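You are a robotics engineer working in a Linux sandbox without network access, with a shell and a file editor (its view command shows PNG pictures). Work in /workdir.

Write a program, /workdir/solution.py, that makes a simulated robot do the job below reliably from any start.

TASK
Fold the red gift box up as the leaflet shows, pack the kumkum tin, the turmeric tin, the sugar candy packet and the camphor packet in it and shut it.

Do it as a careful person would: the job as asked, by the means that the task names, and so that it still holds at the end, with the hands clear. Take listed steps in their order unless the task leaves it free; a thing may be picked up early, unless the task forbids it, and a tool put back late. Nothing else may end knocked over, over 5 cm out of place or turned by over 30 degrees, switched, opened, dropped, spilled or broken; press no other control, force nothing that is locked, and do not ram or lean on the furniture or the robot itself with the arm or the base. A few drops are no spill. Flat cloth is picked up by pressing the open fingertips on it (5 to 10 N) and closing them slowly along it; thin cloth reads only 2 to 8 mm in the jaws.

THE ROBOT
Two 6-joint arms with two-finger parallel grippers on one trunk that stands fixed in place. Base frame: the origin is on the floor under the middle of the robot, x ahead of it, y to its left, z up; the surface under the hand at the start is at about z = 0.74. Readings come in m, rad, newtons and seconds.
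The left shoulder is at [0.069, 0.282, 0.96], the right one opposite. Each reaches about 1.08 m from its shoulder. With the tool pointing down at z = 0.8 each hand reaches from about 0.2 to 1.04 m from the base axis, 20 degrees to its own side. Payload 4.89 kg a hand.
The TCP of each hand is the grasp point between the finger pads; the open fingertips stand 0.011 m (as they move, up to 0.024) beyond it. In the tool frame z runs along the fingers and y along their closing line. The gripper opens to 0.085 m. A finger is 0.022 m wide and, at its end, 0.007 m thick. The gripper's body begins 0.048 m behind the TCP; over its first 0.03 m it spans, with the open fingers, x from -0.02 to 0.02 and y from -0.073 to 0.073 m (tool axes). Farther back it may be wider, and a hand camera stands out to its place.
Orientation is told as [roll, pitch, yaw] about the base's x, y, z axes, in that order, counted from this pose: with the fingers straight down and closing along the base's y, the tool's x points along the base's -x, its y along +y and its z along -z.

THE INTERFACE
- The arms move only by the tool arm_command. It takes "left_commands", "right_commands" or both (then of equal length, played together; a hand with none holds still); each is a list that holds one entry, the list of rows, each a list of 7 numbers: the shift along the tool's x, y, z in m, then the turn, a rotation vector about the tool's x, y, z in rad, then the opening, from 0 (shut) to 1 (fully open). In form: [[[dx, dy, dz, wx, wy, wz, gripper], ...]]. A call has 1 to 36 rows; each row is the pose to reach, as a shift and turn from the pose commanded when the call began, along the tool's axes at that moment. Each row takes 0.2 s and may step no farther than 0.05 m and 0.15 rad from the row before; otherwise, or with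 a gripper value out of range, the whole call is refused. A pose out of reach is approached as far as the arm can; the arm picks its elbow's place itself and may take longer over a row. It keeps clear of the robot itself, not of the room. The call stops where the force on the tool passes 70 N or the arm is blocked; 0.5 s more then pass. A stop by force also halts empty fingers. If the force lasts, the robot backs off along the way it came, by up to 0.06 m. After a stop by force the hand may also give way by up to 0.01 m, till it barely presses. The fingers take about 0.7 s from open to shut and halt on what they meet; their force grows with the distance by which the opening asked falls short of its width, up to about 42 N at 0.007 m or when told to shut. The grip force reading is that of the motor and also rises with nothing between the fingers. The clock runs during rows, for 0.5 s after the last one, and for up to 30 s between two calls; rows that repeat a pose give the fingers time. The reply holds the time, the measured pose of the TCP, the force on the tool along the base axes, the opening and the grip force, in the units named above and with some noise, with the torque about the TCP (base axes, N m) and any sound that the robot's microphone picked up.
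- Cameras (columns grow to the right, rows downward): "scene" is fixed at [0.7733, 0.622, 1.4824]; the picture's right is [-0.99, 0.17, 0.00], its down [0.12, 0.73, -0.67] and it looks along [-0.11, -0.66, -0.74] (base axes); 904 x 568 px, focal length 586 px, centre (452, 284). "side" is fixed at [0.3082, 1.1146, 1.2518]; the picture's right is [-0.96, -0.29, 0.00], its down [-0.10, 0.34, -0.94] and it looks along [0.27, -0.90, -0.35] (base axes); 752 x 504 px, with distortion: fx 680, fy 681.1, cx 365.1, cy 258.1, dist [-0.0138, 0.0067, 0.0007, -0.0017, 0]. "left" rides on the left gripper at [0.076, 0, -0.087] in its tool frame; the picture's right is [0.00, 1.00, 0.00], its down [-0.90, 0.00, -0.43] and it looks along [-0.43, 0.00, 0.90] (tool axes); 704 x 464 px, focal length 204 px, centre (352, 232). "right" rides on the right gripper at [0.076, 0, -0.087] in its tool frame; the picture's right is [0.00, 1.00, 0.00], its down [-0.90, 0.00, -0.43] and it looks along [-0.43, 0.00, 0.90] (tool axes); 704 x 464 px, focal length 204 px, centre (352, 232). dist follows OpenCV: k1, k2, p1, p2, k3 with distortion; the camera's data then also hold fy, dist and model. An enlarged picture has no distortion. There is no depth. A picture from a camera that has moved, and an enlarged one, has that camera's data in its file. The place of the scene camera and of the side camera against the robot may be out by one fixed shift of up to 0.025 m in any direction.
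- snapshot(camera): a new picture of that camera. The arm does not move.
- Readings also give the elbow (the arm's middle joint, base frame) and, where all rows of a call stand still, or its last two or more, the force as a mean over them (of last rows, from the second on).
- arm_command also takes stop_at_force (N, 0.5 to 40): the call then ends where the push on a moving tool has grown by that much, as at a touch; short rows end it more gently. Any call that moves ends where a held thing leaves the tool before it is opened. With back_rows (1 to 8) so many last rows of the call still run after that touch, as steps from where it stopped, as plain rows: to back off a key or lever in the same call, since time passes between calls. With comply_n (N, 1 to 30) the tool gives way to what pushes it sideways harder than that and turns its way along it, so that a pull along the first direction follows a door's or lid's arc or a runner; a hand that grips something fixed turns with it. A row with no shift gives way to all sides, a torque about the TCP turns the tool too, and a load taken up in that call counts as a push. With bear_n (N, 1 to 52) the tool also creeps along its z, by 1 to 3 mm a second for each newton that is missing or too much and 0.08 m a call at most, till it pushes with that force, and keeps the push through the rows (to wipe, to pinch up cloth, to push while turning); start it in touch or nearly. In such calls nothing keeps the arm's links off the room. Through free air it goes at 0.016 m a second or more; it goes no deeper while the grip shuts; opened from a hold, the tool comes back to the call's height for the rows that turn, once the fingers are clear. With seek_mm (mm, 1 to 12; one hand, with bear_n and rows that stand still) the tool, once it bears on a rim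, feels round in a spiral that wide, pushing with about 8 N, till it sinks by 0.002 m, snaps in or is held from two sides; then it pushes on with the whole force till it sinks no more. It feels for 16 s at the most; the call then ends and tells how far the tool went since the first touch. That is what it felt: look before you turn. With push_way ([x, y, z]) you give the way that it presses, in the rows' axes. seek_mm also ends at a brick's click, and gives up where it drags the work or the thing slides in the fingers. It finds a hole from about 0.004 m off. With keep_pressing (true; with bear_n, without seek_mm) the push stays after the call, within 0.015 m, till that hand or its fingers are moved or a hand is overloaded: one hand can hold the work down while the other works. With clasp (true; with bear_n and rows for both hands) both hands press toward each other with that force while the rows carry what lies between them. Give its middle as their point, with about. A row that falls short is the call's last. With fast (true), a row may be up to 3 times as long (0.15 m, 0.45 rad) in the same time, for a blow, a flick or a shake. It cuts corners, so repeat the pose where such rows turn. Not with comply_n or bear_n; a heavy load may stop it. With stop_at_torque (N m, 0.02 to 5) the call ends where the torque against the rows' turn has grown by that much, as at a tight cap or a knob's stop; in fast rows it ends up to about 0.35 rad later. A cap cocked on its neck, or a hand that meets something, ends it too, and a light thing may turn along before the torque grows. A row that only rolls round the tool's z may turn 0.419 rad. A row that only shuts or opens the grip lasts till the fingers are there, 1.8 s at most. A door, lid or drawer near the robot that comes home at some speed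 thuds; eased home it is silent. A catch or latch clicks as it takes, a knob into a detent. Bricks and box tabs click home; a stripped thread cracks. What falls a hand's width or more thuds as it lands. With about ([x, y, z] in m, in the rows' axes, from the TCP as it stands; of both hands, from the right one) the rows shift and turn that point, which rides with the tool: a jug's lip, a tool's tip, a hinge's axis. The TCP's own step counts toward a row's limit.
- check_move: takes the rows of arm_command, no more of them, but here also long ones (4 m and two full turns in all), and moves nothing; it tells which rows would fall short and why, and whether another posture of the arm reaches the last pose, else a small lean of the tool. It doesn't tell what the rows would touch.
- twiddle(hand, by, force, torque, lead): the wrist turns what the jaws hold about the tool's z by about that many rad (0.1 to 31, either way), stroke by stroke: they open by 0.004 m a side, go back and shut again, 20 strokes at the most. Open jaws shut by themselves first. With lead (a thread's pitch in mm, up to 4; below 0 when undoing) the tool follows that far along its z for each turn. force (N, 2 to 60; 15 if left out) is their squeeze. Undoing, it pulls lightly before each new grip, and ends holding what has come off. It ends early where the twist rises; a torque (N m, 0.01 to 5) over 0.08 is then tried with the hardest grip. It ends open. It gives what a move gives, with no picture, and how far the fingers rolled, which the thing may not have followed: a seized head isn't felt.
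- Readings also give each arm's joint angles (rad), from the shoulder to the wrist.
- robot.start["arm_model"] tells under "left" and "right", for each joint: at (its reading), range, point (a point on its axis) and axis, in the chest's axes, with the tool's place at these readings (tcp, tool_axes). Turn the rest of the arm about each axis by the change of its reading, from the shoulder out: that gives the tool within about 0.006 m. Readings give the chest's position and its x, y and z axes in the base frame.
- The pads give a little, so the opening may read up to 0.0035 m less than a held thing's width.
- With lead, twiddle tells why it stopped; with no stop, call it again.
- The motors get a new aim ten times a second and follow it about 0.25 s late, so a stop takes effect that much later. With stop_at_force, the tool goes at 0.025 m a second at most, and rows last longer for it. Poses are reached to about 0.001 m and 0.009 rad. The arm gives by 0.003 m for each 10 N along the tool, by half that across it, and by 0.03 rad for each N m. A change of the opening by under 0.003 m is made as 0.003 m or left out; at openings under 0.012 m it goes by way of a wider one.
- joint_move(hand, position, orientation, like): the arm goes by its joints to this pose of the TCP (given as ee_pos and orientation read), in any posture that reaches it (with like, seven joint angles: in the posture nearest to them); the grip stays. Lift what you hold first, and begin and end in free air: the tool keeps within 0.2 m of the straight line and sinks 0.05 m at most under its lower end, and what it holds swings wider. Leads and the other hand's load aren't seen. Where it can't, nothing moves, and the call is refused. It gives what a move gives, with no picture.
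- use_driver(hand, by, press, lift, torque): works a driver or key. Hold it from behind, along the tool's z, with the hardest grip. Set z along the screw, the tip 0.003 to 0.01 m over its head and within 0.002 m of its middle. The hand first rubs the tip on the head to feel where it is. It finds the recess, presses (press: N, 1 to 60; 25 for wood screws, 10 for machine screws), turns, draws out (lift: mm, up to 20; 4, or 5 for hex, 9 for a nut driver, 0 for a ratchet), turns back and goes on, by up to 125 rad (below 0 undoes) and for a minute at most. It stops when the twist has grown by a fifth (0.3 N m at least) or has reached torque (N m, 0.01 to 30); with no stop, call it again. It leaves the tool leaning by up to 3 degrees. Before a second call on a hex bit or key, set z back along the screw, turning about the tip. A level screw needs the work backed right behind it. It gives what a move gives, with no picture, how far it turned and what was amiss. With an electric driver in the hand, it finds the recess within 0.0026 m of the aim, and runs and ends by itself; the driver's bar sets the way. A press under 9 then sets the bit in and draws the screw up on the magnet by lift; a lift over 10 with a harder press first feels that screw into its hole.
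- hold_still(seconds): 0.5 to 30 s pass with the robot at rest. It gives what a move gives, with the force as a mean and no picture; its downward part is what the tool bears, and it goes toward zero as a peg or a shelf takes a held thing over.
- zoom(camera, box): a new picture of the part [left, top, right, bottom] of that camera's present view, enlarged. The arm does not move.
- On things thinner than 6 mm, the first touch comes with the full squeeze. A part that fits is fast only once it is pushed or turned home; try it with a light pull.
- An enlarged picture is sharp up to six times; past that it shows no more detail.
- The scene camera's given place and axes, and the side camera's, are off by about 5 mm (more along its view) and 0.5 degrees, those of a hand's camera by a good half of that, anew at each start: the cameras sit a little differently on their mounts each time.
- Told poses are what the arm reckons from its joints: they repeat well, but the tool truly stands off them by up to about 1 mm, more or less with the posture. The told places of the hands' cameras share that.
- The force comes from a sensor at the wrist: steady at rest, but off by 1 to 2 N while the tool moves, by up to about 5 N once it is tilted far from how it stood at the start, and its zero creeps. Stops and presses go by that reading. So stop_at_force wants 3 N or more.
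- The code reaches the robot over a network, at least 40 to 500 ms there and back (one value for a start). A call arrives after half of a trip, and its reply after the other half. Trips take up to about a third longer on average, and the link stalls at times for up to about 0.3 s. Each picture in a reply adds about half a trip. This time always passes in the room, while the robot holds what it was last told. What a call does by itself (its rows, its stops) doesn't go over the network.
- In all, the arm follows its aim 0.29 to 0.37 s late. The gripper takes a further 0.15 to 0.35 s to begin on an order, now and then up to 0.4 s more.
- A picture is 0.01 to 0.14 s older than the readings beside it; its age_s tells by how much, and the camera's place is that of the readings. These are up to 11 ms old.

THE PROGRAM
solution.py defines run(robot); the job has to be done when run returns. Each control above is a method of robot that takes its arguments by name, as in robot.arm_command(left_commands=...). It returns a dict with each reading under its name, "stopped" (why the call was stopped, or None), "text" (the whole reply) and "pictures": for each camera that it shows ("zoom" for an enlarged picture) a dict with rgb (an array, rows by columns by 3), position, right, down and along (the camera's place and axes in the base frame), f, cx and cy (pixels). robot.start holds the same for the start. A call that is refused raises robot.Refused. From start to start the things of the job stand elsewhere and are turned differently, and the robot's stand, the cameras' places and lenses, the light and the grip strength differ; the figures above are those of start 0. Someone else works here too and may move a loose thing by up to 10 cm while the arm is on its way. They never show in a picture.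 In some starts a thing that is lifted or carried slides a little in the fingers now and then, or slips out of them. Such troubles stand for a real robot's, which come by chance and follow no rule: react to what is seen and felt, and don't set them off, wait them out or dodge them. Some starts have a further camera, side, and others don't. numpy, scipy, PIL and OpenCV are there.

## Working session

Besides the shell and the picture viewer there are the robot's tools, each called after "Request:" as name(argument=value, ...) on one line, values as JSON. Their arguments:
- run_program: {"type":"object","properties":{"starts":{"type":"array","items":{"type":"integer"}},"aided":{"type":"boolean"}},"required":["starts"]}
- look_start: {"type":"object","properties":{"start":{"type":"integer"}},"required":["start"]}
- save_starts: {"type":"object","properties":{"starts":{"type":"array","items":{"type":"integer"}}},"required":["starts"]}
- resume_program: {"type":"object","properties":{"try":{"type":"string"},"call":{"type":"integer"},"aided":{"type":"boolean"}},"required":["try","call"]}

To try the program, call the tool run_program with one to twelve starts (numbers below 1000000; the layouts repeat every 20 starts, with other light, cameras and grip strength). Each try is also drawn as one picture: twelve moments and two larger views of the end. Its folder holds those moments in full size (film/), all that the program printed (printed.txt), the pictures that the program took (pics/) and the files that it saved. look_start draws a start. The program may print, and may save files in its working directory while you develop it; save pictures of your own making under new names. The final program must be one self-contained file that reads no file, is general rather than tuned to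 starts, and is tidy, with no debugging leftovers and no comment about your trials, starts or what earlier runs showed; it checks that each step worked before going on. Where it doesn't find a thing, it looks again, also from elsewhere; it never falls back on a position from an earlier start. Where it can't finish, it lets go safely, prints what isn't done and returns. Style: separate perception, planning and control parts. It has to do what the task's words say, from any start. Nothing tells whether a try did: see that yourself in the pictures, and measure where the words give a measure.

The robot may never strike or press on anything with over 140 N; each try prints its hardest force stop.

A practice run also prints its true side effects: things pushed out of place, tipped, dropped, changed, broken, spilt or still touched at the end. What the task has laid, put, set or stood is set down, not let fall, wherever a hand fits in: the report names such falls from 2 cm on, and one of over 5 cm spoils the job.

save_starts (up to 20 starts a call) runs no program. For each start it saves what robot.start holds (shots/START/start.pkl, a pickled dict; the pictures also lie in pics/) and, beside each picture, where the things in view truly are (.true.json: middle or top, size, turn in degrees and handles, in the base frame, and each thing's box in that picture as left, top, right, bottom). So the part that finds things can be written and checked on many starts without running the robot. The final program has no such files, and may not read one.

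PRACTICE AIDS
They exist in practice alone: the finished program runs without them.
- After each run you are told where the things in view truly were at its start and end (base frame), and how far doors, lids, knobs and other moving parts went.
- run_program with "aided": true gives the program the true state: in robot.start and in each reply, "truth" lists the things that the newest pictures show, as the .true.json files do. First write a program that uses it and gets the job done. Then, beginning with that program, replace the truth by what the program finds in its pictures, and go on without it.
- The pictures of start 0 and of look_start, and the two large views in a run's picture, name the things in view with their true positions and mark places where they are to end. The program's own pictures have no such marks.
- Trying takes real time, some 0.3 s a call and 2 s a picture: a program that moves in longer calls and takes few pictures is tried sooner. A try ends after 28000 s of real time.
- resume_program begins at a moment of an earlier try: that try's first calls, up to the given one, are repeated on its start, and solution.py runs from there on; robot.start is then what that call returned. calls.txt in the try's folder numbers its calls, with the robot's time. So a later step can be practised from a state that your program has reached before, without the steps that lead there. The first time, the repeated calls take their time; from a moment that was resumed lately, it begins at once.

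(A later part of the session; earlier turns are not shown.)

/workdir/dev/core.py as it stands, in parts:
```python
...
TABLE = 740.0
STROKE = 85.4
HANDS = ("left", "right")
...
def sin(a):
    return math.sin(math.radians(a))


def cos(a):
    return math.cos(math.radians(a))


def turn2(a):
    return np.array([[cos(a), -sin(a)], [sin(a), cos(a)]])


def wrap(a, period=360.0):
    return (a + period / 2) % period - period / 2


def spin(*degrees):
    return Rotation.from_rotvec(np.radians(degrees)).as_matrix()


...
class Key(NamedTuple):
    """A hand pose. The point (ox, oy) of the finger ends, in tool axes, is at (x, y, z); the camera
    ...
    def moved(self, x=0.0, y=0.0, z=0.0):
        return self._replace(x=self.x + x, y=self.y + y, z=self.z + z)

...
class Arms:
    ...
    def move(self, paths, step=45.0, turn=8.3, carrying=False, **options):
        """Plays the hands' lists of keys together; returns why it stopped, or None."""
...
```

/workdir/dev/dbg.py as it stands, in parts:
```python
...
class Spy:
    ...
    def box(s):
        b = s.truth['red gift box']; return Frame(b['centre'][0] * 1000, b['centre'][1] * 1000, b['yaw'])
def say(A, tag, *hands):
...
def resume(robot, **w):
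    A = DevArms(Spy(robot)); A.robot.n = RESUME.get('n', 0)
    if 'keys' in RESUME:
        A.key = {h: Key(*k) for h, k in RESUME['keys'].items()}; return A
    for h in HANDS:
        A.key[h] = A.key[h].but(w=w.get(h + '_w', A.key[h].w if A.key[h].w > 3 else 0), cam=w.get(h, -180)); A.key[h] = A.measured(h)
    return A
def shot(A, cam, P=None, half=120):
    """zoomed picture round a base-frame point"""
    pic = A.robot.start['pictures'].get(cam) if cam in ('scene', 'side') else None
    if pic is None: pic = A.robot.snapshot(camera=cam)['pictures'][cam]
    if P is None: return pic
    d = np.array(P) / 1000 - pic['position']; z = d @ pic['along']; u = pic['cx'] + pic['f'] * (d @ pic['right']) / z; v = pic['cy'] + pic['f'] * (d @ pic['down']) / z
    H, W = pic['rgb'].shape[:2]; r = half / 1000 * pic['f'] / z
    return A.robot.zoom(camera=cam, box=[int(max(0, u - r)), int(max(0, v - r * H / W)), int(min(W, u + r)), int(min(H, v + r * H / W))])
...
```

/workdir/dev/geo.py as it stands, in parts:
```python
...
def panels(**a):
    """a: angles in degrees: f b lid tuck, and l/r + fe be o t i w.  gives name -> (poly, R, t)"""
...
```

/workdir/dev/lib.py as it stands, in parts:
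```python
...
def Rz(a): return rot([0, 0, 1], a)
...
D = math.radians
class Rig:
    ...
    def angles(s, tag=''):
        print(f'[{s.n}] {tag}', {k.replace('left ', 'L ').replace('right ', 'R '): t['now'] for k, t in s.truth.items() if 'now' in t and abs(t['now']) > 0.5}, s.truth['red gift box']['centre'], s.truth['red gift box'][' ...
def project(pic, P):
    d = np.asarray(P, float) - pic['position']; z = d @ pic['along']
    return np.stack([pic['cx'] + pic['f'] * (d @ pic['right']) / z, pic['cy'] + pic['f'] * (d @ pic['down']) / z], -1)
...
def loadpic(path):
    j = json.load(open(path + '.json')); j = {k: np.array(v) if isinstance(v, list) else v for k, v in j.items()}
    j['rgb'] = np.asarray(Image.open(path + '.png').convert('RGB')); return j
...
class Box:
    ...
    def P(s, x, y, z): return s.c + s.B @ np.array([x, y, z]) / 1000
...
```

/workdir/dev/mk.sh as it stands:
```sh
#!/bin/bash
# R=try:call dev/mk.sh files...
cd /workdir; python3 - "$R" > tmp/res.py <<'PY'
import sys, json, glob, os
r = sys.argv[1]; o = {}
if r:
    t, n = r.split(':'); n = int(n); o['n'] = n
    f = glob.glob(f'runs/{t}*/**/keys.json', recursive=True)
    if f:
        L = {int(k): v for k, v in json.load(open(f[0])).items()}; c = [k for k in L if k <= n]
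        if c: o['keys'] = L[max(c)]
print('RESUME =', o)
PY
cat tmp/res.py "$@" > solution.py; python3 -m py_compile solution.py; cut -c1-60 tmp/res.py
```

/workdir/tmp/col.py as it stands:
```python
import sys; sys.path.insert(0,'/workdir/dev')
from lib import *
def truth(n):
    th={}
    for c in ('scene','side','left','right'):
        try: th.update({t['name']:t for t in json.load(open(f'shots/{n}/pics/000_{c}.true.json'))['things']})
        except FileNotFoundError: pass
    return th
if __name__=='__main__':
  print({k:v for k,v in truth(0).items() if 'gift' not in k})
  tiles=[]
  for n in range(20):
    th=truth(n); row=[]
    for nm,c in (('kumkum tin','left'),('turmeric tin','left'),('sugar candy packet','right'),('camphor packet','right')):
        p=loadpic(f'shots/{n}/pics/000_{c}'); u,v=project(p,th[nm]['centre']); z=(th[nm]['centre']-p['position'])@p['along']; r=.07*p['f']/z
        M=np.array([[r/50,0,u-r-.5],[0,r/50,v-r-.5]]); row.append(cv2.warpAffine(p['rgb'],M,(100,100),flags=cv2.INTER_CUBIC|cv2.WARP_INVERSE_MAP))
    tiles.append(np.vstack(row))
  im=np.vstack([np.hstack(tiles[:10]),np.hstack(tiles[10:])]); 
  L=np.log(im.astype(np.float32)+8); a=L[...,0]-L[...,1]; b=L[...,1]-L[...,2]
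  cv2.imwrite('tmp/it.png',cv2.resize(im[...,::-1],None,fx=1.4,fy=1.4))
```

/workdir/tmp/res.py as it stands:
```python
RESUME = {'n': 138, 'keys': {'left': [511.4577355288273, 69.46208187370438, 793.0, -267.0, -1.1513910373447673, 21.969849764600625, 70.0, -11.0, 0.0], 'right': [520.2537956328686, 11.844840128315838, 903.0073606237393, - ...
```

View /workdir/tmp/it.png

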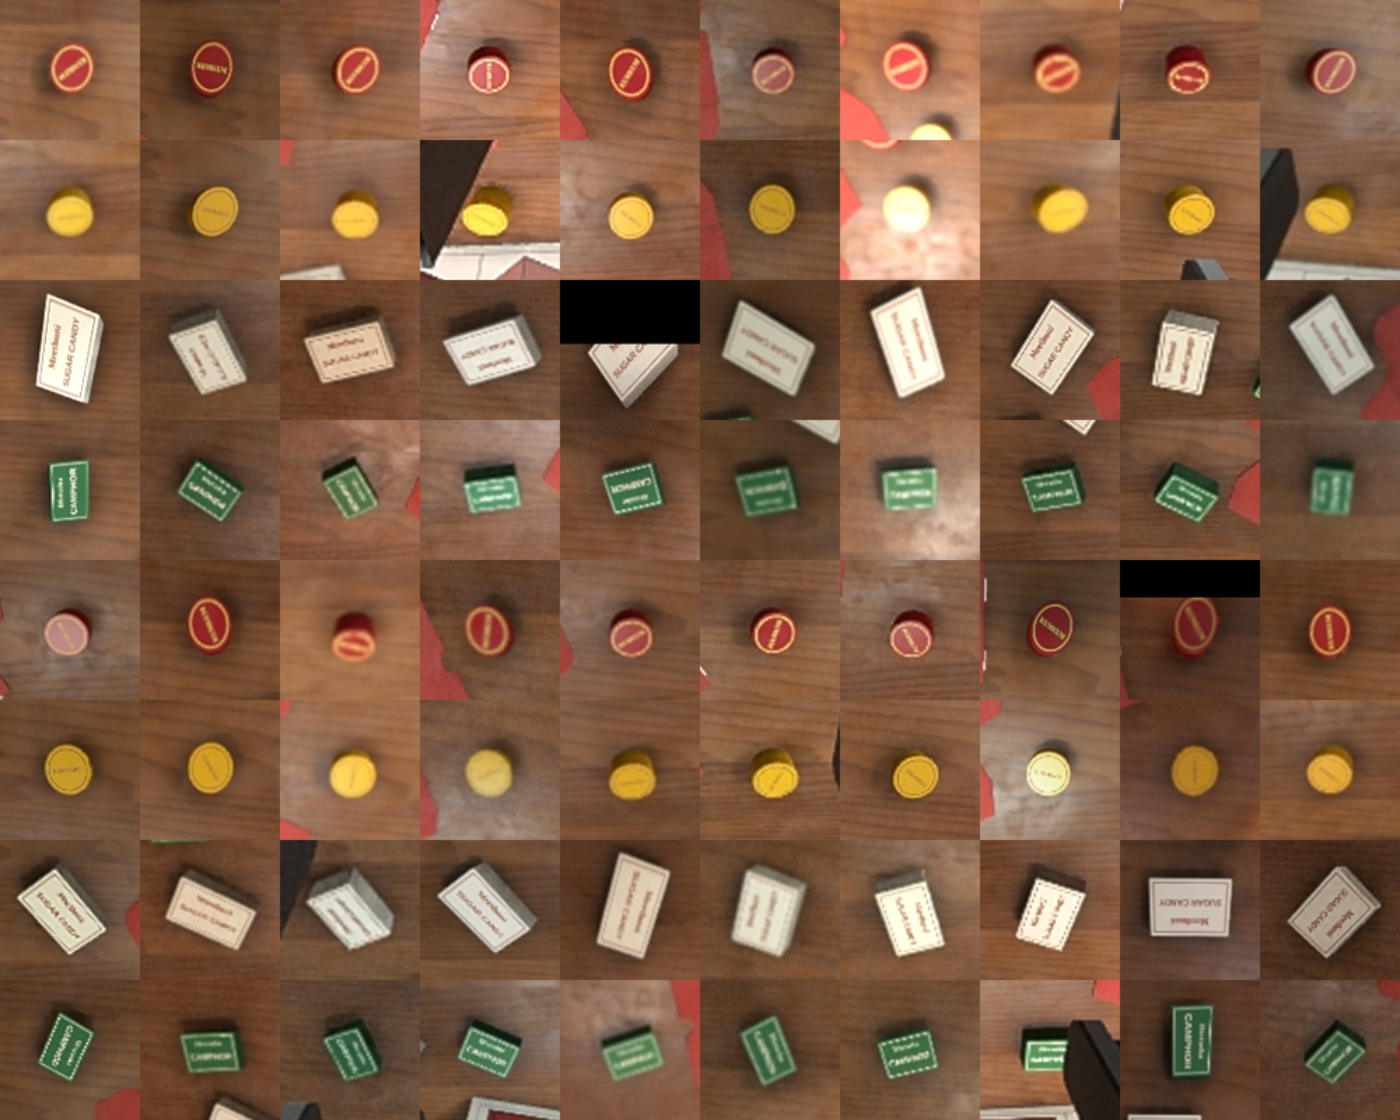

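```bash
cd /workdir; cat > tmp/col2.py <<'EOF'
import sys; sys.path.insert(0,'/workdir/tmp')
from col import *
from geo import panels
np.set_printoptions(precision=2,suppress=True,linewidth=200)
def hs(px):
    px=px.astype(np.float32); a=px[:,0]-(px[:,1]+px[:,2])/2; b=.866*(px[:,1]-px[:,2]); return np.degrees(np.arctan2(b,a)), (px.max(1)-px.min(1))/np.maximum(px.max(1),1), px.max(1)
def poly(p,P): 
    m=np.zeros(p['rgb'].shape[:2],np.uint8); cv2.fillConvexPoly(m,cv2.convexHull(np.round(project(p,P)*16).astype(np.int32)),1,8,4); return m
for n in range(20):
  th=truth(n)
  for c in ('left','right'):
    p=loadpic(f'shots/{n}/pics/000_{c}'); im=cv2.GaussianBlur(p['rgb'],(0,0),.8); b=th['red gift box']; B=Rz(D(b['yaw']))
    card=sum(poly(p,np.c_[np.array(q[0])/1000,np.full(len(q[0]),.002)]@B.T+b['centre']) for q in panels().values())>0
    M={'card':cv2.erode(card.astype(np.uint8),np.ones((7,7)))}; allm=card.astype(np.uint8)
    for nm in ('kumkum tin','turmeric tin','sugar candy packet','camphor packet'):
        t=th[nm]; s=np.array(t['size'])/2
        L=np.array([(s[0]*np.cos(a),s[0]*np.sin(a),z) for a in np.arange(0,6.3,.3) for z in (-s[2],s[2])]) if 'tin' in nm else np.array([(i,j,k) for i in(-1,1) for j in(-1,1) for k in(-1,1)])*s
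        m=poly(p,L@Rz(D(t['yaw'])).T+t['centre']); allm|=m
        if ('tin' in nm)==(c=='left'): M[nm[:3]]=cv2.erode(m,np.ones((5,5)))
    M['wood']=poly(p,np.array([[.54,-.5,.74],[.54,.5,.74],[.8,.5,.74],[.8,-.5,.74]]))&(1-cv2.dilate(allm,np.ones((13,13))))
    o=f'{n}{c[0]}'
    for k,m in M.items():
        m=m.copy(); m[255:]=0
        if m.sum()<20: continue
        h,s,v=hs(im[m>0]); q=(1,50,99) if k in('wood','card') else (10,50,90)
        o+=f' |{k[:3]} h'+','.join(f'{x:.0f}' for x in np.percentile(h,q))+' s'+','.join(f'{x*100:.0f}' for x in np.percentile(s,q[:2]))+f' v{np.median(v):.0f}'
    print(o)
EOF
python3 tmp/col2.py
```

```text
0l |car h3,4,5 s57,61 v187 |kum h-1,11,25 s52,63 v188 |tur h42,45,46 s68,71 v220 |woo h20,24,26 s35,49 v141
0r |car h3,4,13 s42,61 v212 |sug h29,46,60 s7,12 v247 |cam h100,125,132 s19,34 v129 |woo h18,23,25 s27,50 v137
1l |car h4,5,7 s63,66 v155 |kum h0,10,23 s59,73 v132 |tur h40,41,42 s72,75 v202 |woo h21,24,26 s36,55 v108
1r |car h4,5,6 s60,65 v169 |cam h96,114,124 s21,29 v113 |woo h19,22,25 s30,46 v132
2l |car h4,4,7 s62,65 v185 |kum h1,12,19 s57,66 v185 |woo h19,22,25 s32,54 v140
2r |car h4,5,8 s66,70 v196 |sug h27,29,32 s28,29 v218 |cam h81,92,101 s26,30 v129 |woo h18,20,23 s40,54 v158
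3l |car h2,3,6 s57,62 v204 |kum h2,9,16 s39,49 v214 |woo h17,21,23 s32,53 v151
3r |car h1,2,5 s54,60 v192 |sug h27,38,48 s7,9 v226 |woo h15,21,25 s20,45 v153
4l |car h3,4,6 s60,63 v194 |kum h-1,11,21 s57,70 v178 |tur h39,42,44 s59,66 v251 |woo h18,21,24 s25,51 v143
4r |car h2,3,15 s46,63 v198 |sug h24,32,37 s13,16 v210 |cam h86,120,132 s18,29 v125 |woo h16,20,23 s26,50 v144
5l |car h3,5,7 s59,63 v153 |kum h4,12,18 s40,45 v172 |tur h42,44,45 s76,79 v190 |woo h21,24,27 s34,52 v109
5r |car h4,5,7 s59,63 v166 |sug h34,48,52 s13,14 v193 |cam h108,121,129 s24,32 v107 |woo h22,24,27 s25,46 v116
6l |car h4,5,8 s56,63 v252 |kum h0,11,23 s46,57 v249 |tur h48,60,60 s2,15 v255 |woo h19,22,25 s27,54 v188
6r |car h4,5,9 s58,63 v225 |sug h29,48,60 s7,11 v253 |cam h88,112,121 s18,23 v174 |woo h20,23,25 s24,52 v149
7l |car h4,5,7 s59,63 v202 |kum h9,15,21 s56,66 v203 |tur h38,45,49 s70,73 v253 |woo h20,23,25 s30,48 v164
7r |car h3,4,6 s61,65 v176 |sug h27,35,40 s16,17 v231 |cam h96,116,124 s24,30 v120 |woo h19,21,24 s42,49 v139
8l |car h3,4,7 s58,62 v175 |tur h42,43,44 s73,79 v237 |woo h19,23,25 s41,49 v118
8r |car h4,4,7 s60,64 v171 |woo h20,23,26 s40,50 v115
9l |car h3,4,5 s57,61 v165 |kum h-1,11,20 s42,47 v178 |woo h20,23,26 s22,46 v129
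9r |car h2,3,4 s55,60 v155 |sug h34,56,68 s7,8 v190 |woo h19,23,27 s22,40 v119
10l |car h4,5,7 s60,64 v145 |kum h5,10,18 s31,35 v189 |tur h42,44,44 s75,78 v195 |woo h21,24,26 s34,55 v108
10r |car h5,5,9 s58,64 v164 |sug h35,46,53 s14,17 v209 |cam h90,117,127 s22,32 v113 |woo h23,26,28 s27,51 v108
11l |car h4,5,8 s61,65 v159 |kum h-0,10,21 s61,74 v148 |tur h41,43,44 s78,82 v209 |woo h20,23,25 s30,53 v126
11r |car h4,5,7 s65,69 v159 |sug h28,32,35 s22,24 v218 |cam h85,105,117 s27,34 v110 |woo h19,21,24 s41,56 v129
12l |car h3,4,5 s58,62 v189 |tur h42,44,46 s62,68 v252 |woo h19,23,25 s29,50 v133
12r |car h2,3,4 s54,59 v168 |cam h128,133,136 s24,33 v109 |woo h17,23,27 s23,36 v118
13l |car h2,3,5 s56,61 v161 |kum h-0,13,24 s57,65 v157 |tur h43,45,46 s47,55 v214 |woo h19,23,27 s21,47 v121
13r |car h3,4,6 s55,61 v162 |sug h29,44,60 s5,8 v210 |cam h124,131,135 s19,29 v136 |woo h20,24,27 s24,50 v110
14l |car h3,4,6 s60,64 v160 |kum h2,9,17 s49,54 v168 |woo h19,22,24 s36,52 v111
14r |car h4,5,7 s62,66 v182 |sug h26,33,36 s19,20 v218 |cam h96,107,114 s24,28 v140 |woo h18,21,24 s34,53 v120
15l |car h4,5,8 s56,62 v175 |kum h1,11,21 s53,66 v174 |woo h21,25,28 s35,51 v121
15r |car h4,5,8 s56,62 v184 |sug h36,46,52 s11,14 v221 |cam h102,120,128 s21,29 v119 |woo h21,25,28 s28,49 v132
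16l |car h3,4,6 s61,65 v158 |kum h2,8,16 s44,49 v180 |tur h39,43,45 s76,78 v212 |woo h20,23,25 s33,51 v131
16r |car h5,5,7 s60,65 v185 |sug h42,47,58 s11,15 v234 |cam h95,113,124 s22,30 v123 |woo h23,25,27 s34,45 v153
17l |car h3,4,7 s56,60 v181 |kum h-2,10,25 s52,66 v119 |tur h49,55,64 s20,30 v241 |woo h19,23,27 s25,47 v128
17r |car h4,4,7 s60,65 v192 |woo h18,21,23 s26,49 v147
18l |car h2,3,5 s63,67 v136 |kum h-1,8,19 s61,70 v108 |tur h37,38,39 s76,78 v178 |woo h13,19,22 s35,56 v104
18r |car h2,3,3 s60,63 v167 |sug h18,26,30 s12,13 v198 |cam h91,124,134 s17,33 v90 |woo h8,17,22 s20,45 v110
19l |car h5,6,14 s65,69 v154 |kum h1,14,22 s61,73 v154 |tur h39,40,40 s70,73 v223 |woo h21,23,25 s43,58 v119
19r |car h3,5,8 s63,67 v127 |sug h25,32,35 s18,20 v169 |cam h94,113,120 s26,32 v88 |woo h19,22,25 s39,52 v103
```

```bash
cd /workdir; cat > dev/see.py <<'EOF'


# ---------------------------------------------------------------- the things

CARD = 3.0
HALF_X, HALF_Y, WALL = 93.3, 56.3, 55.3
LID, FLAP, SIDE = 109.4, 49.0, 115.2


def both_halves(*corners):
    return [*corners, *[(-x, y) for x, y in reversed(corners)]]


def blank_panels():
    """name: (parent, a point on the crease, its axis, outline), as they lie in the flat blank."""
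    panels = {
        "floor": (None, (0, 0), (1, 0), both_halves((93.3, -56.3), (93.3, 56.3))),
        "front": ("floor", (0, -56.3), (-1, 0), both_halves((9, -111.3), (90, -111.3), (90, -56.3))),
        "back": ("floor", (0, 56.3), (1, 0), both_halves((90, 56.3), (90, 111.6))),
        "lid": ("back", (0, 111.6), (1, 0), both_halves((82, 111.6), (82, 221))),
        "flap": ("lid", (0, 221), (1, 0), both_halves((77.5, 221), (77.5, 250), (72, 264), (57, 270))),
    }
    ear = [(90, 58.8), (138, 58.8), (138, 94.3), (117, 107.8), (90, 109.8)]
    wing = [(82, 114), (92, 117), (102, 124), (115, 140), (128, 162), (128, 198), (82, 214)]
    for side, s in (("right", 1), ("left", -1)):
        for name, parent, outline in (
                ("front ear", "front", [(x, -y) for x, y in ear]), ("back ear", "back", ear), ("wing", "lid", wing),
                ("outer", "floor", [(93.3, -57), (148.3, -57), (148.3, 57), (93.3, 57)]),
                ("top", f"{side} outer", [(148.3, -53.5), (155.2, -53.5), (155.2, 53.5), (148.3, 53.5)]),
                ("inner", f"{side} top", [(155.2, -53.5), (208.5, -51), (208.5, 51), (155.2, 53.5)])):
            panels[f"{side} {name}"] = (parent, (s * outline[0][0], 0), (0, -s), [(s * x, y) for x, y in outline])
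    return panels


PANELS = blank_panels()


def box_faces(state, eye=None):
    """The panels' outlines in the base frame; state holds x, y, yaw and the creases' angles.
    With eye, each is the face of the card that is seen from there."""
    poses, faces = {None: (spin(0, 0, state["yaw"]), np.array([state["x"], state["y"], TABLE + CARD / 2]))}, {}
    for name, (parent, point, axis, outline) in PANELS.items():
        axes, origin = poses[parent]
        fold, point = spin(*(state.get(name, 0.0) * np.array([*axis, 0]))), np.array([*point, 0])
        axes, origin = poses[name] = axes @ fold, origin + axes @ (point - fold @ point)
        faces[name] = np.array(outline) @ axes[:, :2].T + origin
        if eye is not None:
            faces[name] += axes[:, 2] * np.sign((eye - origin) @ axes[:, 2]) * CARD / 2
    return faces


class Item(NamedTuple):
    name: str
    colour: str
    length: float
    width: float
    height: float

    @property
    def round(self):
        return self.length == self.width

    def faces(self, state, eye=None):
        rim = np.array([(cos(a), sin(a)) for a in range(0, 360, 15)] if self.round else
                       [(1, 1), (-1, 1), (-1, -1), (1, -1)]) * [self.length / 2, self.width / 2]
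        rim = rim @ turn2(state["yaw"]).T + [state["x"], state["y"]]
        foot, top = (np.c_[rim, np.full(len(rim), TABLE + state.get("z", 0.0) + z)] for z in (0, self.height))
        faces = {i: np.array([foot[i - 1], foot[i], top[i], top[i - 1]]) for i in range(len(rim))}
        return {"top": top, **faces}


SUGAR = Item("sugar candy packet", "white", 75, 48, 24)
CAMPHOR = Item("camphor packet", "green", 52, 38, 22)
KUMKUM = Item("kumkum tin", "red", 43, 43, 24)
TURMERIC = Item("turmeric tin", "yellow", 43, 43, 24)
ITEMS = (SUGAR, CAMPHOR, KUMKUM, TURMERIC)


# ---------------------------------------------------------------- perception

MOUNT = ("right", "down", "along", "pitch", "pan", "roll")
GRID = 3.0
GRID_X, GRID_Y = np.arange(120, 1200, GRID), np.arange(-690, 750, GRID)


class View:
    """A picture of a hand's camera, sorted into colours."""

    def __init__(self, hand, picture):
        self.hand = hand
        self.place = 1000 * np.array(picture["position"])
        self.axes = np.array([picture["right"], picture["down"], picture["along"]])
        self.f, self.centre = picture["f"], np.array([picture["cx"], picture["cy"]]) - 0.5
        r, g, b = cv2.split(cv2.GaussianBlur(picture["rgb"].astype(np.float32), (0, 0), 0.7))
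        self.shape = r.shape
        warm = (r - b > 0.25 * r) & (g - b > 0.25 * (r - b)) & (g - b < 0.5 * (r - b))
        light = np.median(r[warm]) if warm.any() else 130.0
        pale = (b - 0.62 * r) / (r + 10)
        self.colours = {name: np.clip(5 * score, -1, 1) for name, score in {
            "red": (0.67 * r - 2 * g + b - 3) / (r + 10),
            "yellow": np.minimum(g - 0.55 * r - 0.45 * b - 2, r - 0.95 * g) * 2 / (r + 10),
            "green": (g - 0.98 * r - 2) / (g + 10),
            "white": np.minimum(pale, (b - 0.7 * light) / light),
            "wood": np.minimum.reduce([-pale + 0.12, (2 * g - b - 0.67 * r) / (r + 10),
                                       (0.55 * r + 0.45 * b - g) * 2 / (r + 10)]),
        }.items()}
        dark = (np.maximum(r, g) < 0.62 * light) & (np.abs(r - g) < 0.16 * r + 2) & (b > 0.55 * r)
        dark = cv2.morphologyEx(dark.astype(np.uint8), cv2.MORPH_OPEN, np.ones((7, 7)))
        self.hidden = cv2.dilate(dark, np.ones((9, 9))).astype(np.float32)

    def project(self, points, state):
        """Pixels of base points; state holds how the camera sits off its told place."""
        mount = [state.get((self.hand, part), 0.0) for part in MOUNT]
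        seen = ((points - self.place) @ self.axes.T - mount[:3]) @ spin(*mount[3:])
        return self.centre + self.f * seen[..., :2] / np.maximum(seen[..., 2:], 1.0)

    def sample(self, image, pixels, outside):
        return cv2.remap(image, pixels.astype(np.float32), None, cv2.INTER_LINEAR, borderValue=outside)


def top_view(views, mounts, colour, height):
    """How much each grid cell at that height has the colour: 1 to -1, and 0 where it isn't seen."""
    cells = np.stack(np.broadcast_arrays(GRID_X[:, None], GRID_Y, TABLE + height), -1)
    total, count = 0, 0
    for view in views:
        pixels = view.project(cells, mounts)
        seen = 1 - view.sample(view.hidden, pixels, 1)
        total, count = total + seen * view.sample(view.colours[colour], pixels, 0), count + seen
    return total / np.maximum(count, 1)


def search(chart, faces, turns, margin):
    """The place and turn at which the faces best cover the chart's colour, with none around them."""
    best = (-2.0, None)
    for yaw in turns:
        outlines = [face[:, 1::-1] / GRID for face in faces({"x": 0, "y": 0, "yaw": yaw}).values()]
        half = int(max(np.abs(outline).max() for outline in outlines) + margin / GRID + 2)
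        inside = np.zeros((2 * half + 1,) * 2, np.uint8)
        for outline in outlines:
            cv2.fillPoly(inside, [np.int32((outline + half) * 16)], 1, shift=4)
        around = (cv2.distanceTransform(1 - inside, cv2.DIST_L2, 3) <= margin / GRID) & (inside == 0)
        match = cv2.filter2D(chart, -1, np.float32(inside / inside.sum() - around / around.sum()) / 2,
                             borderType=cv2.BORDER_CONSTANT)
        i, j = np.unravel_index(match.argmax(), match.shape)
        if match[i, j] > best[0]:
            best = (float(match[i, j]), {"x": GRID_X[i], "y": GRID_Y[j], "yaw": float(yaw)})
    return best


class Outline:
    """Points on the border of a model as one view shows it, and where the colour really ends there."""

    def __init__(self, view, faces, state, colour, span):
        self.view, self.faces = view, faces
        shapes = faces(state, view.place)
        mask = np.zeros(view.shape, np.float32)
        first, second, share, names, offset = [], [], [], [], 0
        for name, shape in shapes.items():
            pixels = view.project(shape, state)
            cv2.fillPoly(mask, [np.int32(np.clip(pixels, -3e4, 3e4) * 16)], 1, shift=4)
            for i in range(len(shape)):
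                n = int(np.clip(np.linalg.norm(pixels[i] - pixels[i - 1]) / 3, 1, 40))
                first += [offset + i] * n
                second += [offset + (i - 1) % len(shape)] * n
                share += list((np.arange(n) + 0.5) / n)
                names += [name] * n
            offset += len(shape)
        self.first, self.second, self.share = np.array(first), np.array(second), np.array(share)[:, None]
        corners = view.project(np.vstack(list(shapes.values())), state)
        normal = (corners[self.first] - corners[self.second])[:, ::-1] * [1, -1]
        normal /= np.linalg.norm(normal, axis=1, keepdims=True) + 1e-9
        pixels = self.pixels(state)

        def across(image, steps, outside=0):
            return view.sample(image, pixels[:, None] + normal[:, None] * np.array(steps)[:, None], outside)

        normal *= np.sign(across(mask, [-2.0]) - across(mask, [2.0]))
        steps = np.arange(-span, span + 0.1, 0.5)
        border = (across(mask, [1.5, 2.5, 4.0]).max(1) < 0.5) & (across(mask, [-1.5, -3.0]).min(1) > 0.5)
        keep = border & (across(view.hidden, steps, 1).max(1) < 0.5)
        profile = across(view.colours[colour], steps)
        last = np.cumsum(profile, 1).argmax(1).clip(0, len(steps) - 2)
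        before, after = (profile[np.arange(len(last)), last + i] for i in (0, 1))
        self.found = ((before > 0) & (after <= 0))[keep]
        edge = steps[last] + 0.5 * before / np.maximum(before - after, 1e-6)
        self.edge, self.normal = (pixels + normal * edge[:, None])[keep], normal[keep]
        self.first, self.second, self.share = self.first[keep], self.second[keep], self.share[keep]
        self.names = np.array(names, object)[keep]

    def pixels(self, state):
        corners = np.vstack(list(self.faces(state, self.view.place).values()))
        return self.view.project(corners[self.first] * self.share + corners[self.second] * (1 - self.share), state)

    def misses(self, state):
        miss = ((self.pixels(state) - self.edge) * self.normal).sum(1) + state.get("blur", 0.0)
        return np.where(self.found, miss, 99.0)


def fit(views, faces, colour, guess, spread, spans=(14, 9, 5, 4)):
    """Adjusts the entries of guess that spread names till the model's border lies on the colour's.
    Returns the state, and for each face whether its border points were met."""
    spread = {**spread, "blur": 0.5}
    names, scale = list(spread), np.array(list(spread.values()), float)
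    start = np.array([guess.get(name, 0.0) for name in names])
    values = start.copy()

    def state(values):
        return {**guess, **dict(zip(names, values))}

    def misses(values):
        return np.concatenate([outline.misses(state(values)) for outline in outlines])

    for span in spans:
        outlines = [Outline(view, faces, state(values), colour, span) for view in views]
        miss, origin = misses(values), values
        slope = np.array([(misses(values + 0.02 * step) - miss) / 0.02 for step in np.diag(scale)]).T
        for _ in range(6):
            weight = 0.3 / (1 + ((miss + slope @ ((values - origin) / scale)) / (span / 5)) ** 2)
            values = origin - scale * np.linalg.solve((slope.T * weight) @ slope + np.eye(len(scale)),
                                                      (slope.T * weight) @ miss + (origin - start) / scale)
    result = state(values)
    del result["blur"]
    return result, Support(np.concatenate([outline.names for outline in outlines]), np.abs(misses(values)) < 1.5)


class Support(NamedTuple):
    names: np.ndarray
    met: np.ndarray

    def share(self, *faces):
        """The part of the faces' visible border (of all, if none is named) that the picture bears out."""
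        met = self.met[[name in faces for name in self.names]] if faces and len(self.met) else self.met
        return met.sum() / max(len(met), 8)
EOF
cat > tmp/t1.py <<'EOF'
import sys,time; sys.path.insert(0,'/workdir/tmp')
from col import truth, loadpic
exec(open('dev/core.py').read()+open('dev/see.py').read())
np.set_printoptions(precision=2,suppress=True,linewidth=200)
def overlay(v,rgb,faces,st,k=2):
    im=cv2.resize(rgb[...,::-1],None,fx=k,fy=k,interpolation=cv2.INTER_CUBIC)
    for f in faces(st,v.place).values(): cv2.polylines(im,[np.int32((v.project(f,st)*k+(k-1)/2)*16)],True,(255,255,0),1,cv2.LINE_AA,4)
    return im
if __name__=='__main__':
  tl=[]
  for n in range(20):
    th=truth(n); P={c:loadpic(f'shots/{n}/pics/000_{c}') for c in HANDS}; t=time.time(); V=[View(c,P[c]) for c in HANDS]
    sc,g=search(top_view(V,{},'red',3),box_faces,range(0,360,5),20); t1=time.time()-t
    sp={'x':20,'y':20,'yaw':5,**{(h,p):s for h in HANDS for p,s in zip(MOUNT,(2.5,)*3+(.3,)*3)}}
    st,su=fit(V,box_faces,'red',g,sp); b=th['red gift box']
    o=f"{n} {sc:.2f} {su.share():.2f} err {st['x']-b['centre'][0]*1000:.1f} {st['y']-b['centre'][1]*1000:.1f} {wrap(st['yaw']-b['yaw']):.1f} t {t1:.1f} {time.time()-t:.1f}"
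    M={k:v for k,v in st.items() if isinstance(k,tuple)}
    wood=top_view(V,M,'wood',0)
    for it in ITEMS:
        s2,g=search(top_view(V,M,it.colour,it.height*.8),it.faces,[0] if it.round else range(0,180,15),12)
        s,su=fit(V,it.faces,it.colour,{**M,**g},{'x':10,'y':10,'yaw':10},(6,4,3)); b=th[it.name]
        o+=f" |{it.name[:3]} {s2:.2f} {su.share():.2f} {s['x']-b['centre'][0]*1000:.1f} {s['y']-b['centre'][1]*1000:.1f} {0 if it.round else wrap(s['yaw']-b['yaw'],180):.0f}"
    print(o)
    c=np.stack([top_view(V,M,'white',0),wood,top_view(V,M,'red',0)],-1); tl.append(cv2.resize(np.uint8(127+127*c[::-1,::-1]),None,fx=.6,fy=.6,interpolation=cv2.INTER_AREA))
  cv2.imwrite('tmp/top.png',np.vstack([np.hstack(tl[i:i+5]) for i in range(0,20,5)]))
EOF
python3 tmp/t1.py
```

```text
0 0.78 0.91 err 0.6 -0.4 0.3 t 0.8 0.9 |sug 0.82 1.00 2.4 0.3 1 |cam 0.85 0.93 1.1 0.5 -1 |kum 0.41 0.26 -3.4 8.8 0 |tur 0.56 0.77 1.9 2.4 0
1 0.83 0.89 err 0.2 -0.9 -0.4 t 0.8 0.9 |sug 0.66 0.75 0.2 -2.0 -0 |cam 0.71 0.98 -1.2 -1.3 1 |kum 0.49 0.34 465.3 -3.5 0 |tur 0.54 0.81 1.4 2.1 0
2 0.81 0.87 err 1.2 2.6 0.7 t 0.7 0.8 |sug 0.66 0.74 1.8 1.5 0 |cam 0.67 0.85 2.1 1.2 2 |kum 0.42 0.58 539.8 -547.2 0 |tur 0.64 0.73 1.7 3.6 0
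3 0.80 0.88 err -0.9 0.1 -0.5 t 0.7 0.8 |sug 0.83 0.76 2.0 0.9 0 |cam 0.66 0.99 1.1 1.6 1 |kum 0.45 0.24 298.9 -475.3 0 |tur 0.65 0.84 3.3 -0.8 0
4 0.74 0.89 err 1.5 2.4 -0.1 t 0.7 0.9 |sug 0.53 0.94 1.6 3.0 -0 |cam 0.80 0.96 1.0 3.4 -0 |kum 0.52 0.50 5.8 6.3 0 |tur 0.66 0.70 2.4 1.4 0
5 0.80 0.90 err 0.6 1.4 -0.5 t 0.7 0.8 |sug 0.78 0.89 -0.4 -1.0 -0 |cam 0.76 0.92 -0.1 -1.6 1 |kum 0.35 0.19 213.7 -498.3 0 |tur 0.56 0.74 -1.1 2.9 0
6 0.71 0.89 err -3.1 -0.4 -0.4 t 0.7 0.8 |sug 0.84 1.00 -1.7 -0.3 1 |cam 0.76 0.91 -2.1 -0.5 0 |kum 0.54 0.49 355.0 -232.2 0 |tur 0.52 0.67 -3.0 -0.3 0
7 0.84 0.90 err -4.3 3.3 -0.3 t 0.7 0.8 |sug 0.65 0.92 -2.8 2.9 1 |cam 0.75 0.91 -3.5 3.5 1 |kum 0.50 0.41 241.4 -33.6 0 |tur 0.55 0.89 -3.2 7.8 0
8 0.82 0.90 err -2.6 -4.4 -0.2 t 0.7 0.8 |sug 0.55 0.98 1.7 -7.1 0 |cam 0.64 1.00 0.3 -6.0 0 |kum 0.41 0.53 254.5 -519.6 0 |tur 0.56 0.93 -4.6 -2.3 0
9 0.81 0.92 err -1.1 1.1 0.2 t 0.7 0.8 |sug 0.81 0.92 -2.7 1.3 0 |cam 0.64 0.95 -1.7 0.4 3 |kum 0.42 0.25 -4.1 -22.3 0 |tur 0.50 0.83 -0.5 0.8 0
10 0.78 0.90 err -1.2 -0.6 0.4 t 0.7 0.8 |sug 0.75 0.73 -0.5 -4.1 -1 |cam 0.87 1.00 -3.2 -1.2 -0 |kum 0.36 0.38 277.5 -224.9 0 |tur 0.59 0.85 -1.5 0.2 0
11 0.82 0.85 err -0.3 1.5 -0.7 t 0.8 0.9 |sug 0.67 0.66 -1.7 3.5 -0 |cam 0.88 1.00 -1.1 3.0 0 |kum 0.52 0.39 482.3 -277.1 0 |tur 0.62 0.63 1.3 0.3 0
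12 0.78 0.91 err 3.2 2.7 -0.2 t 0.8 1.0 |sug 0.54 0.79 9.1 -1.3 2 |cam 0.72 0.84 4.1 2.1 -3 |kum 0.60 0.45 -16.1 6.7 0 |tur 0.58 0.93 4.2 4.7 0
13 0.78 0.91 err -0.3 0.6 0.1 t 0.8 0.9 |sug 0.63 0.87 0.4 -2.3 -1 |cam 0.62 0.91 1.0 -2.2 0 |kum 0.54 0.52 623.0 -755.8 0 |tur 0.58 0.76 0.4 -0.3 0
14 0.74 0.90 err -0.8 0.5 -0.2 t 0.7 0.8 |sug 0.63 0.85 -0.6 -1.3 0 |cam 0.69 0.93 1.8 -1.0 1 |kum 0.48 0.42 308.0 -386.8 0 |tur 0.56 0.87 1.0 4.6 0
15 0.77 0.90 err 0.5 -0.3 -0.3 t 0.7 0.8 |sug 0.59 0.93 2.1 -1.8 -0 |cam 0.72 0.97 0.4 -0.9 -0 |kum 0.42 0.53 475.8 -588.5 0 |tur 0.57 0.82 2.7 2.7 0
16 0.75 0.90 err 1.2 -0.0 -0.1 t 0.8 1.0 |sug 0.63 0.89 2.9 -0.5 -0 |cam 0.76 0.94 1.4 -1.8 -0 |kum 0.41 0.38 363.2 -151.3 0 |tur 0.76 0.97 2.3 2.7 0
17 0.83 0.87 err 0.6 -1.8 0.1 t 0.8 0.9 |sug 0.59 0.68 1.0 -3.7 1 |cam 0.62 0.69 1.3 -4.4 2 |kum 0.48 0.71 1.7 -1.5 0 |tur 0.60 0.74 2.0 -2.0 0
18 0.77 0.86 err -1.3 -0.2 0.1 t 0.9 1.0 |sug 0.89 0.99 -1.2 -0.9 -0 |cam 0.89 0.98 -3.1 -1.2 -1 |kum 0.45 0.10 467.5 -387.3 0 |tur 0.64 0.99 -0.9 0.9 0
19 0.83 0.86 err 1.8 0.4 0.1 t 0.8 0.9 |sug 0.64 0.86 2.6 0.8 -1 |cam 0.70 0.95 1.6 -0.3 -1 |kum 0.45 0.38 484.4 -71.6 0 |tur 0.54 0.91 0.1 0.2 0
```

View /workdir/tmp/top.png

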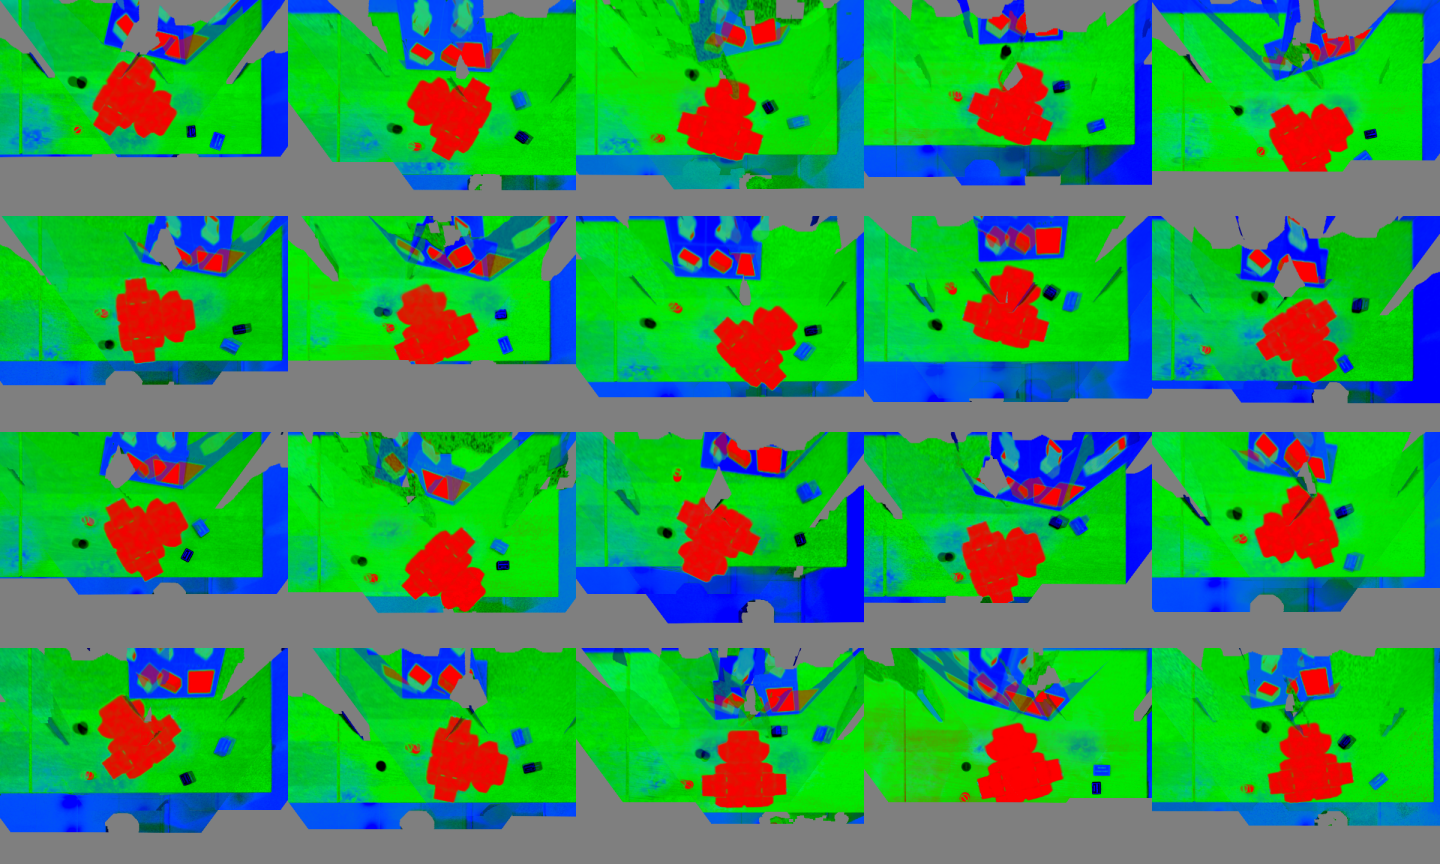

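```bash
cd /workdir; cat > tmp/t2.py <<'EOF'
import sys,time; sys.path.insert(0,'/workdir/tmp')
from t1 import *
for n in range(20):
    th=truth(n); P={c:loadpic(f'shots/{n}/pics/000_{c}') for c in HANDS}; V=[View(c,P[c]) for c in HANDS]
    sc,g=search(top_view(V,{},'red',3),box_faces,range(0,360,5),20)
    sp={'x':20,'y':20,'yaw':5,**{(h,p):s for h in HANDS for p,s in zip(MOUNT,(2.5,)*3+(.3,)*3)}}
    st,su=fit(V,box_faces,'red',g,sp); M={k:v for k,v in st.items() if isinstance(k,tuple)}
    wood=top_view(V,M,'wood',0); white=top_view(V,M,'white',0)
    step=np.where((wood[4:]!=0)&(wood[:-4]!=0),wood[4:]-wood[:-4],np.nan); o=[]
    for lo,hi in ((-480,-250),(250,480)):
        s=np.nan_to_num(np.nanmean(step[:,(GRID_Y>lo)&(GRID_Y<hi)],1))[:170]; i=s.argmax(); w=s[i-3:i+4].clip(0); o+=[(GRID_X[i-1:i+6]@w)/w.sum(),s[i]]
    e=o[0] if o[1]>.4 else o[2]
    side=np.nan_to_num(np.where((wood[:,4:]!=0)&(wood[:,:-4]!=0),wood[:,4:]-wood[:,:-4],0)[(GRID_X>e+30)&(GRID_X<e+400)].mean(0))[:100]
    m=cv2.morphologyEx(np.uint8((white>.0)&(GRID_X[:,None]>e+300)&(abs(GRID_Y)<450)),cv2.MORPH_CLOSE,np.ones((3,3)))
    k,lab,stt,_=cv2.connectedComponentsWithStats(m); j=1+stt[1:,4].argmax(); I,J=np.nonzero(lab==j); c=I.argmin()
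    print(n,np.array(o),'right end',GRID_Y[side.argmax()+2],'leaf',GRID_X[I[c]],GRID_Y[J[c]],'depth %.0f'%(GRID_X[I[c]]-e),'box %.0f %.0f %.0f'%(st['x']-e,st['y'],wrap(st['yaw']+90)),[tuple(np.round(np.array(th[i.name]['centre'][:2])*1000-[e,0]).astype(int).tolist()) for i in ITEMS])
EOF
python3 -W ignore tmp/t2.py; python3 - <<'EOF'
import pickle,numpy as np
for n in range(20):
    s=pickle.load(open(f'/workdir/shots/{n}/start.pkl','rb')); print(n,s['left_ee_pos'],s['right_ee_pos'],s['left_orientation'],s['chest position'],list(s['pictures']),s['pictures']['left']['f'],s['pictures']['right']['f'])
EOF
```

```text
0 [428.02   1.18 427.33   1.34] right end -558.0 leaf 954.0 141.0 depth 526 box 294 127 -123 [(66, -334), (113, -210), (121, 358), (346, 337)]
1 [323.44   0.99 393.     0.62] right end -387.0 leaf 846.0 -90.0 depth 523 box 279 -116 61 [(366, -398), (188, -415), (141, 101), (226, 193)]
2 [425.58   0.62 423.98   0.78] right end -555.0 leaf 918.0 -6.0 depth 492 box 106 28 -16 [(156, -348), (229, -213), (80, 320), (383, 155)]
3 [472.64   0.92 472.48   1.2 ] right end -606.0 leaf 978.0 126.0 depth 505 box 140 17 -21 [(90, -407), (281, -226), (239, 276), (445, 48)]
4 [549.58   0.43 409.72   0.08] right end -603.0 leaf 915.0 162.0 depth 365 box -79 7 -60 [(-143, -306), (-22, -343), (-109, 202), (87, 310)]
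5 [474.92   1.02 473.82   1.11] right end -663.0 leaf 951.0 -54.0 depth 476 box 200 46 -83 [(73, -395), (155, -441), (233, 222), (81, 198)]
6 [474.34   0.93 483.55   0.61] right end -561.0 leaf 873.0 -264.0 depth 399 box 110 9 24 [(85, -338), (232, -316), (167, 237), (243, 255)]
7 [371.75   0.79 369.18   1.04] right end -654.0 leaf 879.0 -171.0 depth 507 box 139 -121 -45 [(151, -383), (252, -425), (364, 232), (286, 360)]
8 [472.08   1.1  468.33   0.86] right end -573.0 leaf 969.0 156.0 depth 497 box 198 40 -15 [(287, -269), (331, -172), (357, 307), (178, 378)]
9 [372.84   1.33 374.98   1.02] right end -558.0 leaf 864.0 135.0 depth 491 box 254 27 -148 [(88, -217), (370, -274), (154, 471), (406, 201)]
10 [472.32   1.08 473.01   0.91] right end -564.0 leaf 981.0 222.0 depth 509 box 186 76 -62 [(241, -246), (112, -184), (277, 295), (167, 334)]
11 [373.33   0.64 376.57   0.72] right end -606.0 leaf 834.0 -81.0 depth 461 box 166 -4 -136 [(247, -304), (156, -323), (94, 316), (178, 373)]
12 [525.97   0.67 525.87   0.9 ] right end -606.0 leaf 969.0 -291.0 depth 443 box 191 36 154 [(353, -391), (127, -370), (435, 236), (157, 284)]
13 [444.     0.39 375.25   1.23] right end -561.0 leaf 837.0 -285.0 depth 462 box 162 119 -71 [(347, -313), (363, -204), (100, 274), (197, 322)]
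14 [474.08   0.9  472.1    1.31] right end -615.0 leaf 939.0 -141.0 depth 465 box 254 -42 110 [(73, -241), (314, -197), (187, 290), (303, 315)]
15 [475.66   0.99 470.96   0.83] right end -609.0 leaf 945.0 -75.0 depth 469 box 227 40 36 [(220, -355), (67, -177), (83, 298), (305, 327)]
16 [426.25   1.03 425.26   1.16] right end -429.0 leaf 942.0 -66.0 depth 516 box 213 -75 -102 [(311, -401), (168, -453), (261, 105), (173, 275)]
17 [375.9    0.61 535.08   0.1 ] right end -435.0 leaf 909.0 -195.0 depth 533 box 138 -93 1 [(377, -463), (396, -252), (138, 182), (281, 99)]
18 [614.41   0.42 455.18   0.22] right end -666.0 leaf 915.0 45.0 depth 301 box -71 -32 14 [(-25, -440), (-108, -415), (-157, 240), (-10, 233)]
19 [427.26   0.7  427.55   0.93] right end -660.0 leaf 897.0 231.0 depth 470 box 120 -45 8 [(102, -378), (293, -213), (67, 258), (366, 180)]
0 [0.6384, 0.3217, 1.0004] [0.6308, -0.251, 0.9793] [0.0, 0.0, -0.002] [-0.0001, -0.0, 0.9602] ['scene', 'right', 'left', 'side'] 204.5 204.5
1 [0.6211, 0.0688, 1.0221] [0.4898, -0.3545, 1.0404] [0.0, 0.0, 0.0] [-0.0, 0.0001, 0.9599] ['scene', 'right', 'left', 'side'] 204.5 204.5
2 [0.5818, 0.2033, 1.0809] [0.503, -0.2469, 1.0567] [0.002, -0.002, 0.002] [0.0, -0.0001, 0.96] ['scene', 'right', 'left', 'side'] 204.5 204.5
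3 [0.5544, 0.2469, 1.0385] [0.5147, -0.2213, 1.0401] [0.0, 0.0, 0.0] [0.0, 0.0, 0.9601] ['scene', 'right', 'left', 'side'] 204.5 204.5
4 [0.5848, 0.2755, 1.0429] [0.6125, -0.2552, 0.9799] [0.0, 0.0, 0.0] [0.0002, 0.0001, 0.9599] ['scene', 'right', 'left', 'side'] 204.5 204.5
5 [0.6093, 0.2101, 1.0747] [0.6763, -0.3386, 1.063] [0.0, -0.002, 0.002] [0.0, 0.0, 0.96] ['scene', 'right', 'left', 'side'] 204.5 204.5
6 [0.7066, 0.3263, 1.0181] [0.7013, -0.3524, 1.0457] [0.0, -0.002, 0.0] [-0.0001, 0.0, 0.9602] ['scene', 'right', 'left', 'side'] 204.5 204.5
7 [0.5505, 0.1059, 1.0792] [0.5455, -0.3037, 1.0611] [0.0, 0.0, 0.0] [0.0003, 0.0, 0.9599] ['scene', 'right', 'left', 'side'] 204.5 204.5
8 [0.5156, 0.2184, 1.0448] [0.5413, -0.1464, 1.0775] [-0.002, 0.005, -0.002] [0.0001, -0.0, 0.9601] ['scene', 'right', 'left', 'side'] 204.5 204.5
9 [0.557, 0.3143, 0.9954] [0.5172, -0.2158, 1.0701] [0.0, 0.0, 0.0] [-0.0001, 0.0001, 0.9599] ['scene', 'right', 'left', 'side'] 204.5 204.5
10 [0.7038, 0.3944, 1.0312] [0.6342, -0.1427, 1.0529] [0.0, 0.0, 0.0] [0.0002, -0.0002, 0.96] ['scene', 'right', 'left', 'side'] 204.5 204.5
11 [0.6404, 0.352, 1.0449] [0.5342, -0.1701, 1.0309] [0.0, 0.0, 0.0] [-0.0003, 0.0, 0.96] ['scene', 'right', 'left', 'side'] 204.5 204.5
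12 [0.6122, 0.2558, 1.0026] [0.5051, -0.2434, 1.0811] [0.0, 0.0, 0.002] [-0.0, -0.0002, 0.9601] ['scene', 'right', 'left', 'side'] 204.5 204.5
13 [0.5828, 0.3939, 1.0291] [0.66, -0.1374, 0.9958] [0.0, -0.002, 0.0] [0.0, 0.0, 0.96] ['scene', 'right', 'left', 'side'] 204.5 204.5
14 [0.536, 0.267, 1.0301] [0.663, -0.2628, 1.0484] [0.0, 0.0, 0.0] [-0.0001, -0.0, 0.96] ['scene', 'right', 'left', 'side'] 204.5 204.5
15 [0.5164, 0.2174, 1.0392] [0.632, -0.1725, 1.0422] [0.0, 0.0, 0.0] [0.0001, 0.0002, 0.96] ['scene', 'right', 'left', 'side'] 204.5 204.5
16 [0.5365, 0.1629, 1.0431] [0.5865, -0.4337, 1.0129] [0.0, 0.0, 0.0] [-0.0, 0.0001, 0.96] ['scene', 'right', 'left', 'side'] 204.5 204.5
17 [0.648, 0.0952, 0.9917] [0.5577, -0.3867, 1.025] [0.0, 0.002, 0.002] [-0.0001, 0.0, 0.96] ['scene', 'right', 'left', 'side'] 204.5 204.5
18 [0.6583, 0.1845, 1.012] [0.6695, -0.4477, 0.9945] [0.0, 0.002, 0.002] [0.0, -0.0001, 0.9599] ['scene', 'right', 'left', 'side'] 204.5 204.5
19 [0.6357, 0.2491, 1.0584] [0.5516, -0.2228, 1.048] [0.0, 0.0, 0.0] [0.0002, 0.0001, 0.96] ['scene', 'right', 'left', 'side'] 204.5 204.5
```

```bash
cd /workdir; cat > dev/g1.py <<'EOF'
import time
def run(robot):
    t0 = time.time(); print('wall', t0 % 10000)
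    A = resume(robot); spy = A.robot
    look = lambda *hs: [View(h, spy.snapshot(camera=h)['pictures'][h]) for h in hs]
    V = []
    for x, y, turn in ((580, 200, 0), (680, 300, 90)):
        A.move({h: [Key(x, s * y, TABLE + 325, -180 - s * turn, w=STROKE)] * 4 for h, s in zip(HANDS, (1, -1))}); V += look(*HANDS)
    sc, g = search(top_view(V, {}, 'red', 3), box_faces, range(0, 360, 5), 20)
    sp = {'x': 20, 'y': 20, 'yaw': 5, **{(h, p): s for h in HANDS for p, s in zip(MOUNT, (2.5,) * 3 + (.3,) * 3)}}
    st, su = fit(V, box_faces, 'red', g, sp); b = spy.box(); M = {k: v for k, v in st.items() if isinstance(k, tuple)}
    print(f"{sc:.2f} {su.share():.2f} err {st['x'] - b.x:.1f} {st['y'] - b.y:.1f} {wrap(st['yaw'] - b.yaw):.1f}", np.array(list(M.values())))
    for pair in ((KUMKUM, SUGAR), (TURMERIC, CAMPHOR)):
        P = {h: np.array(spy.truth[i.name]['centre']) * 1000 for h, i in zip(HANDS, pair)}
        A.move({h: [Key(p[0], p[1], TABLE + 110, -180, -20, 0, STROKE).moved(x=-30)] * 4 for h, p in P.items()}); say(A, 'hover', *HANDS)
        for h in HANDS: shot(A, h, P[h], 70)
    print('wall', time.time() - t0)
EOF
dev/mk.sh dev/core.py dev/see.py dev/dbg.py dev/g1.py
```

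```text
RESUME = {}
```

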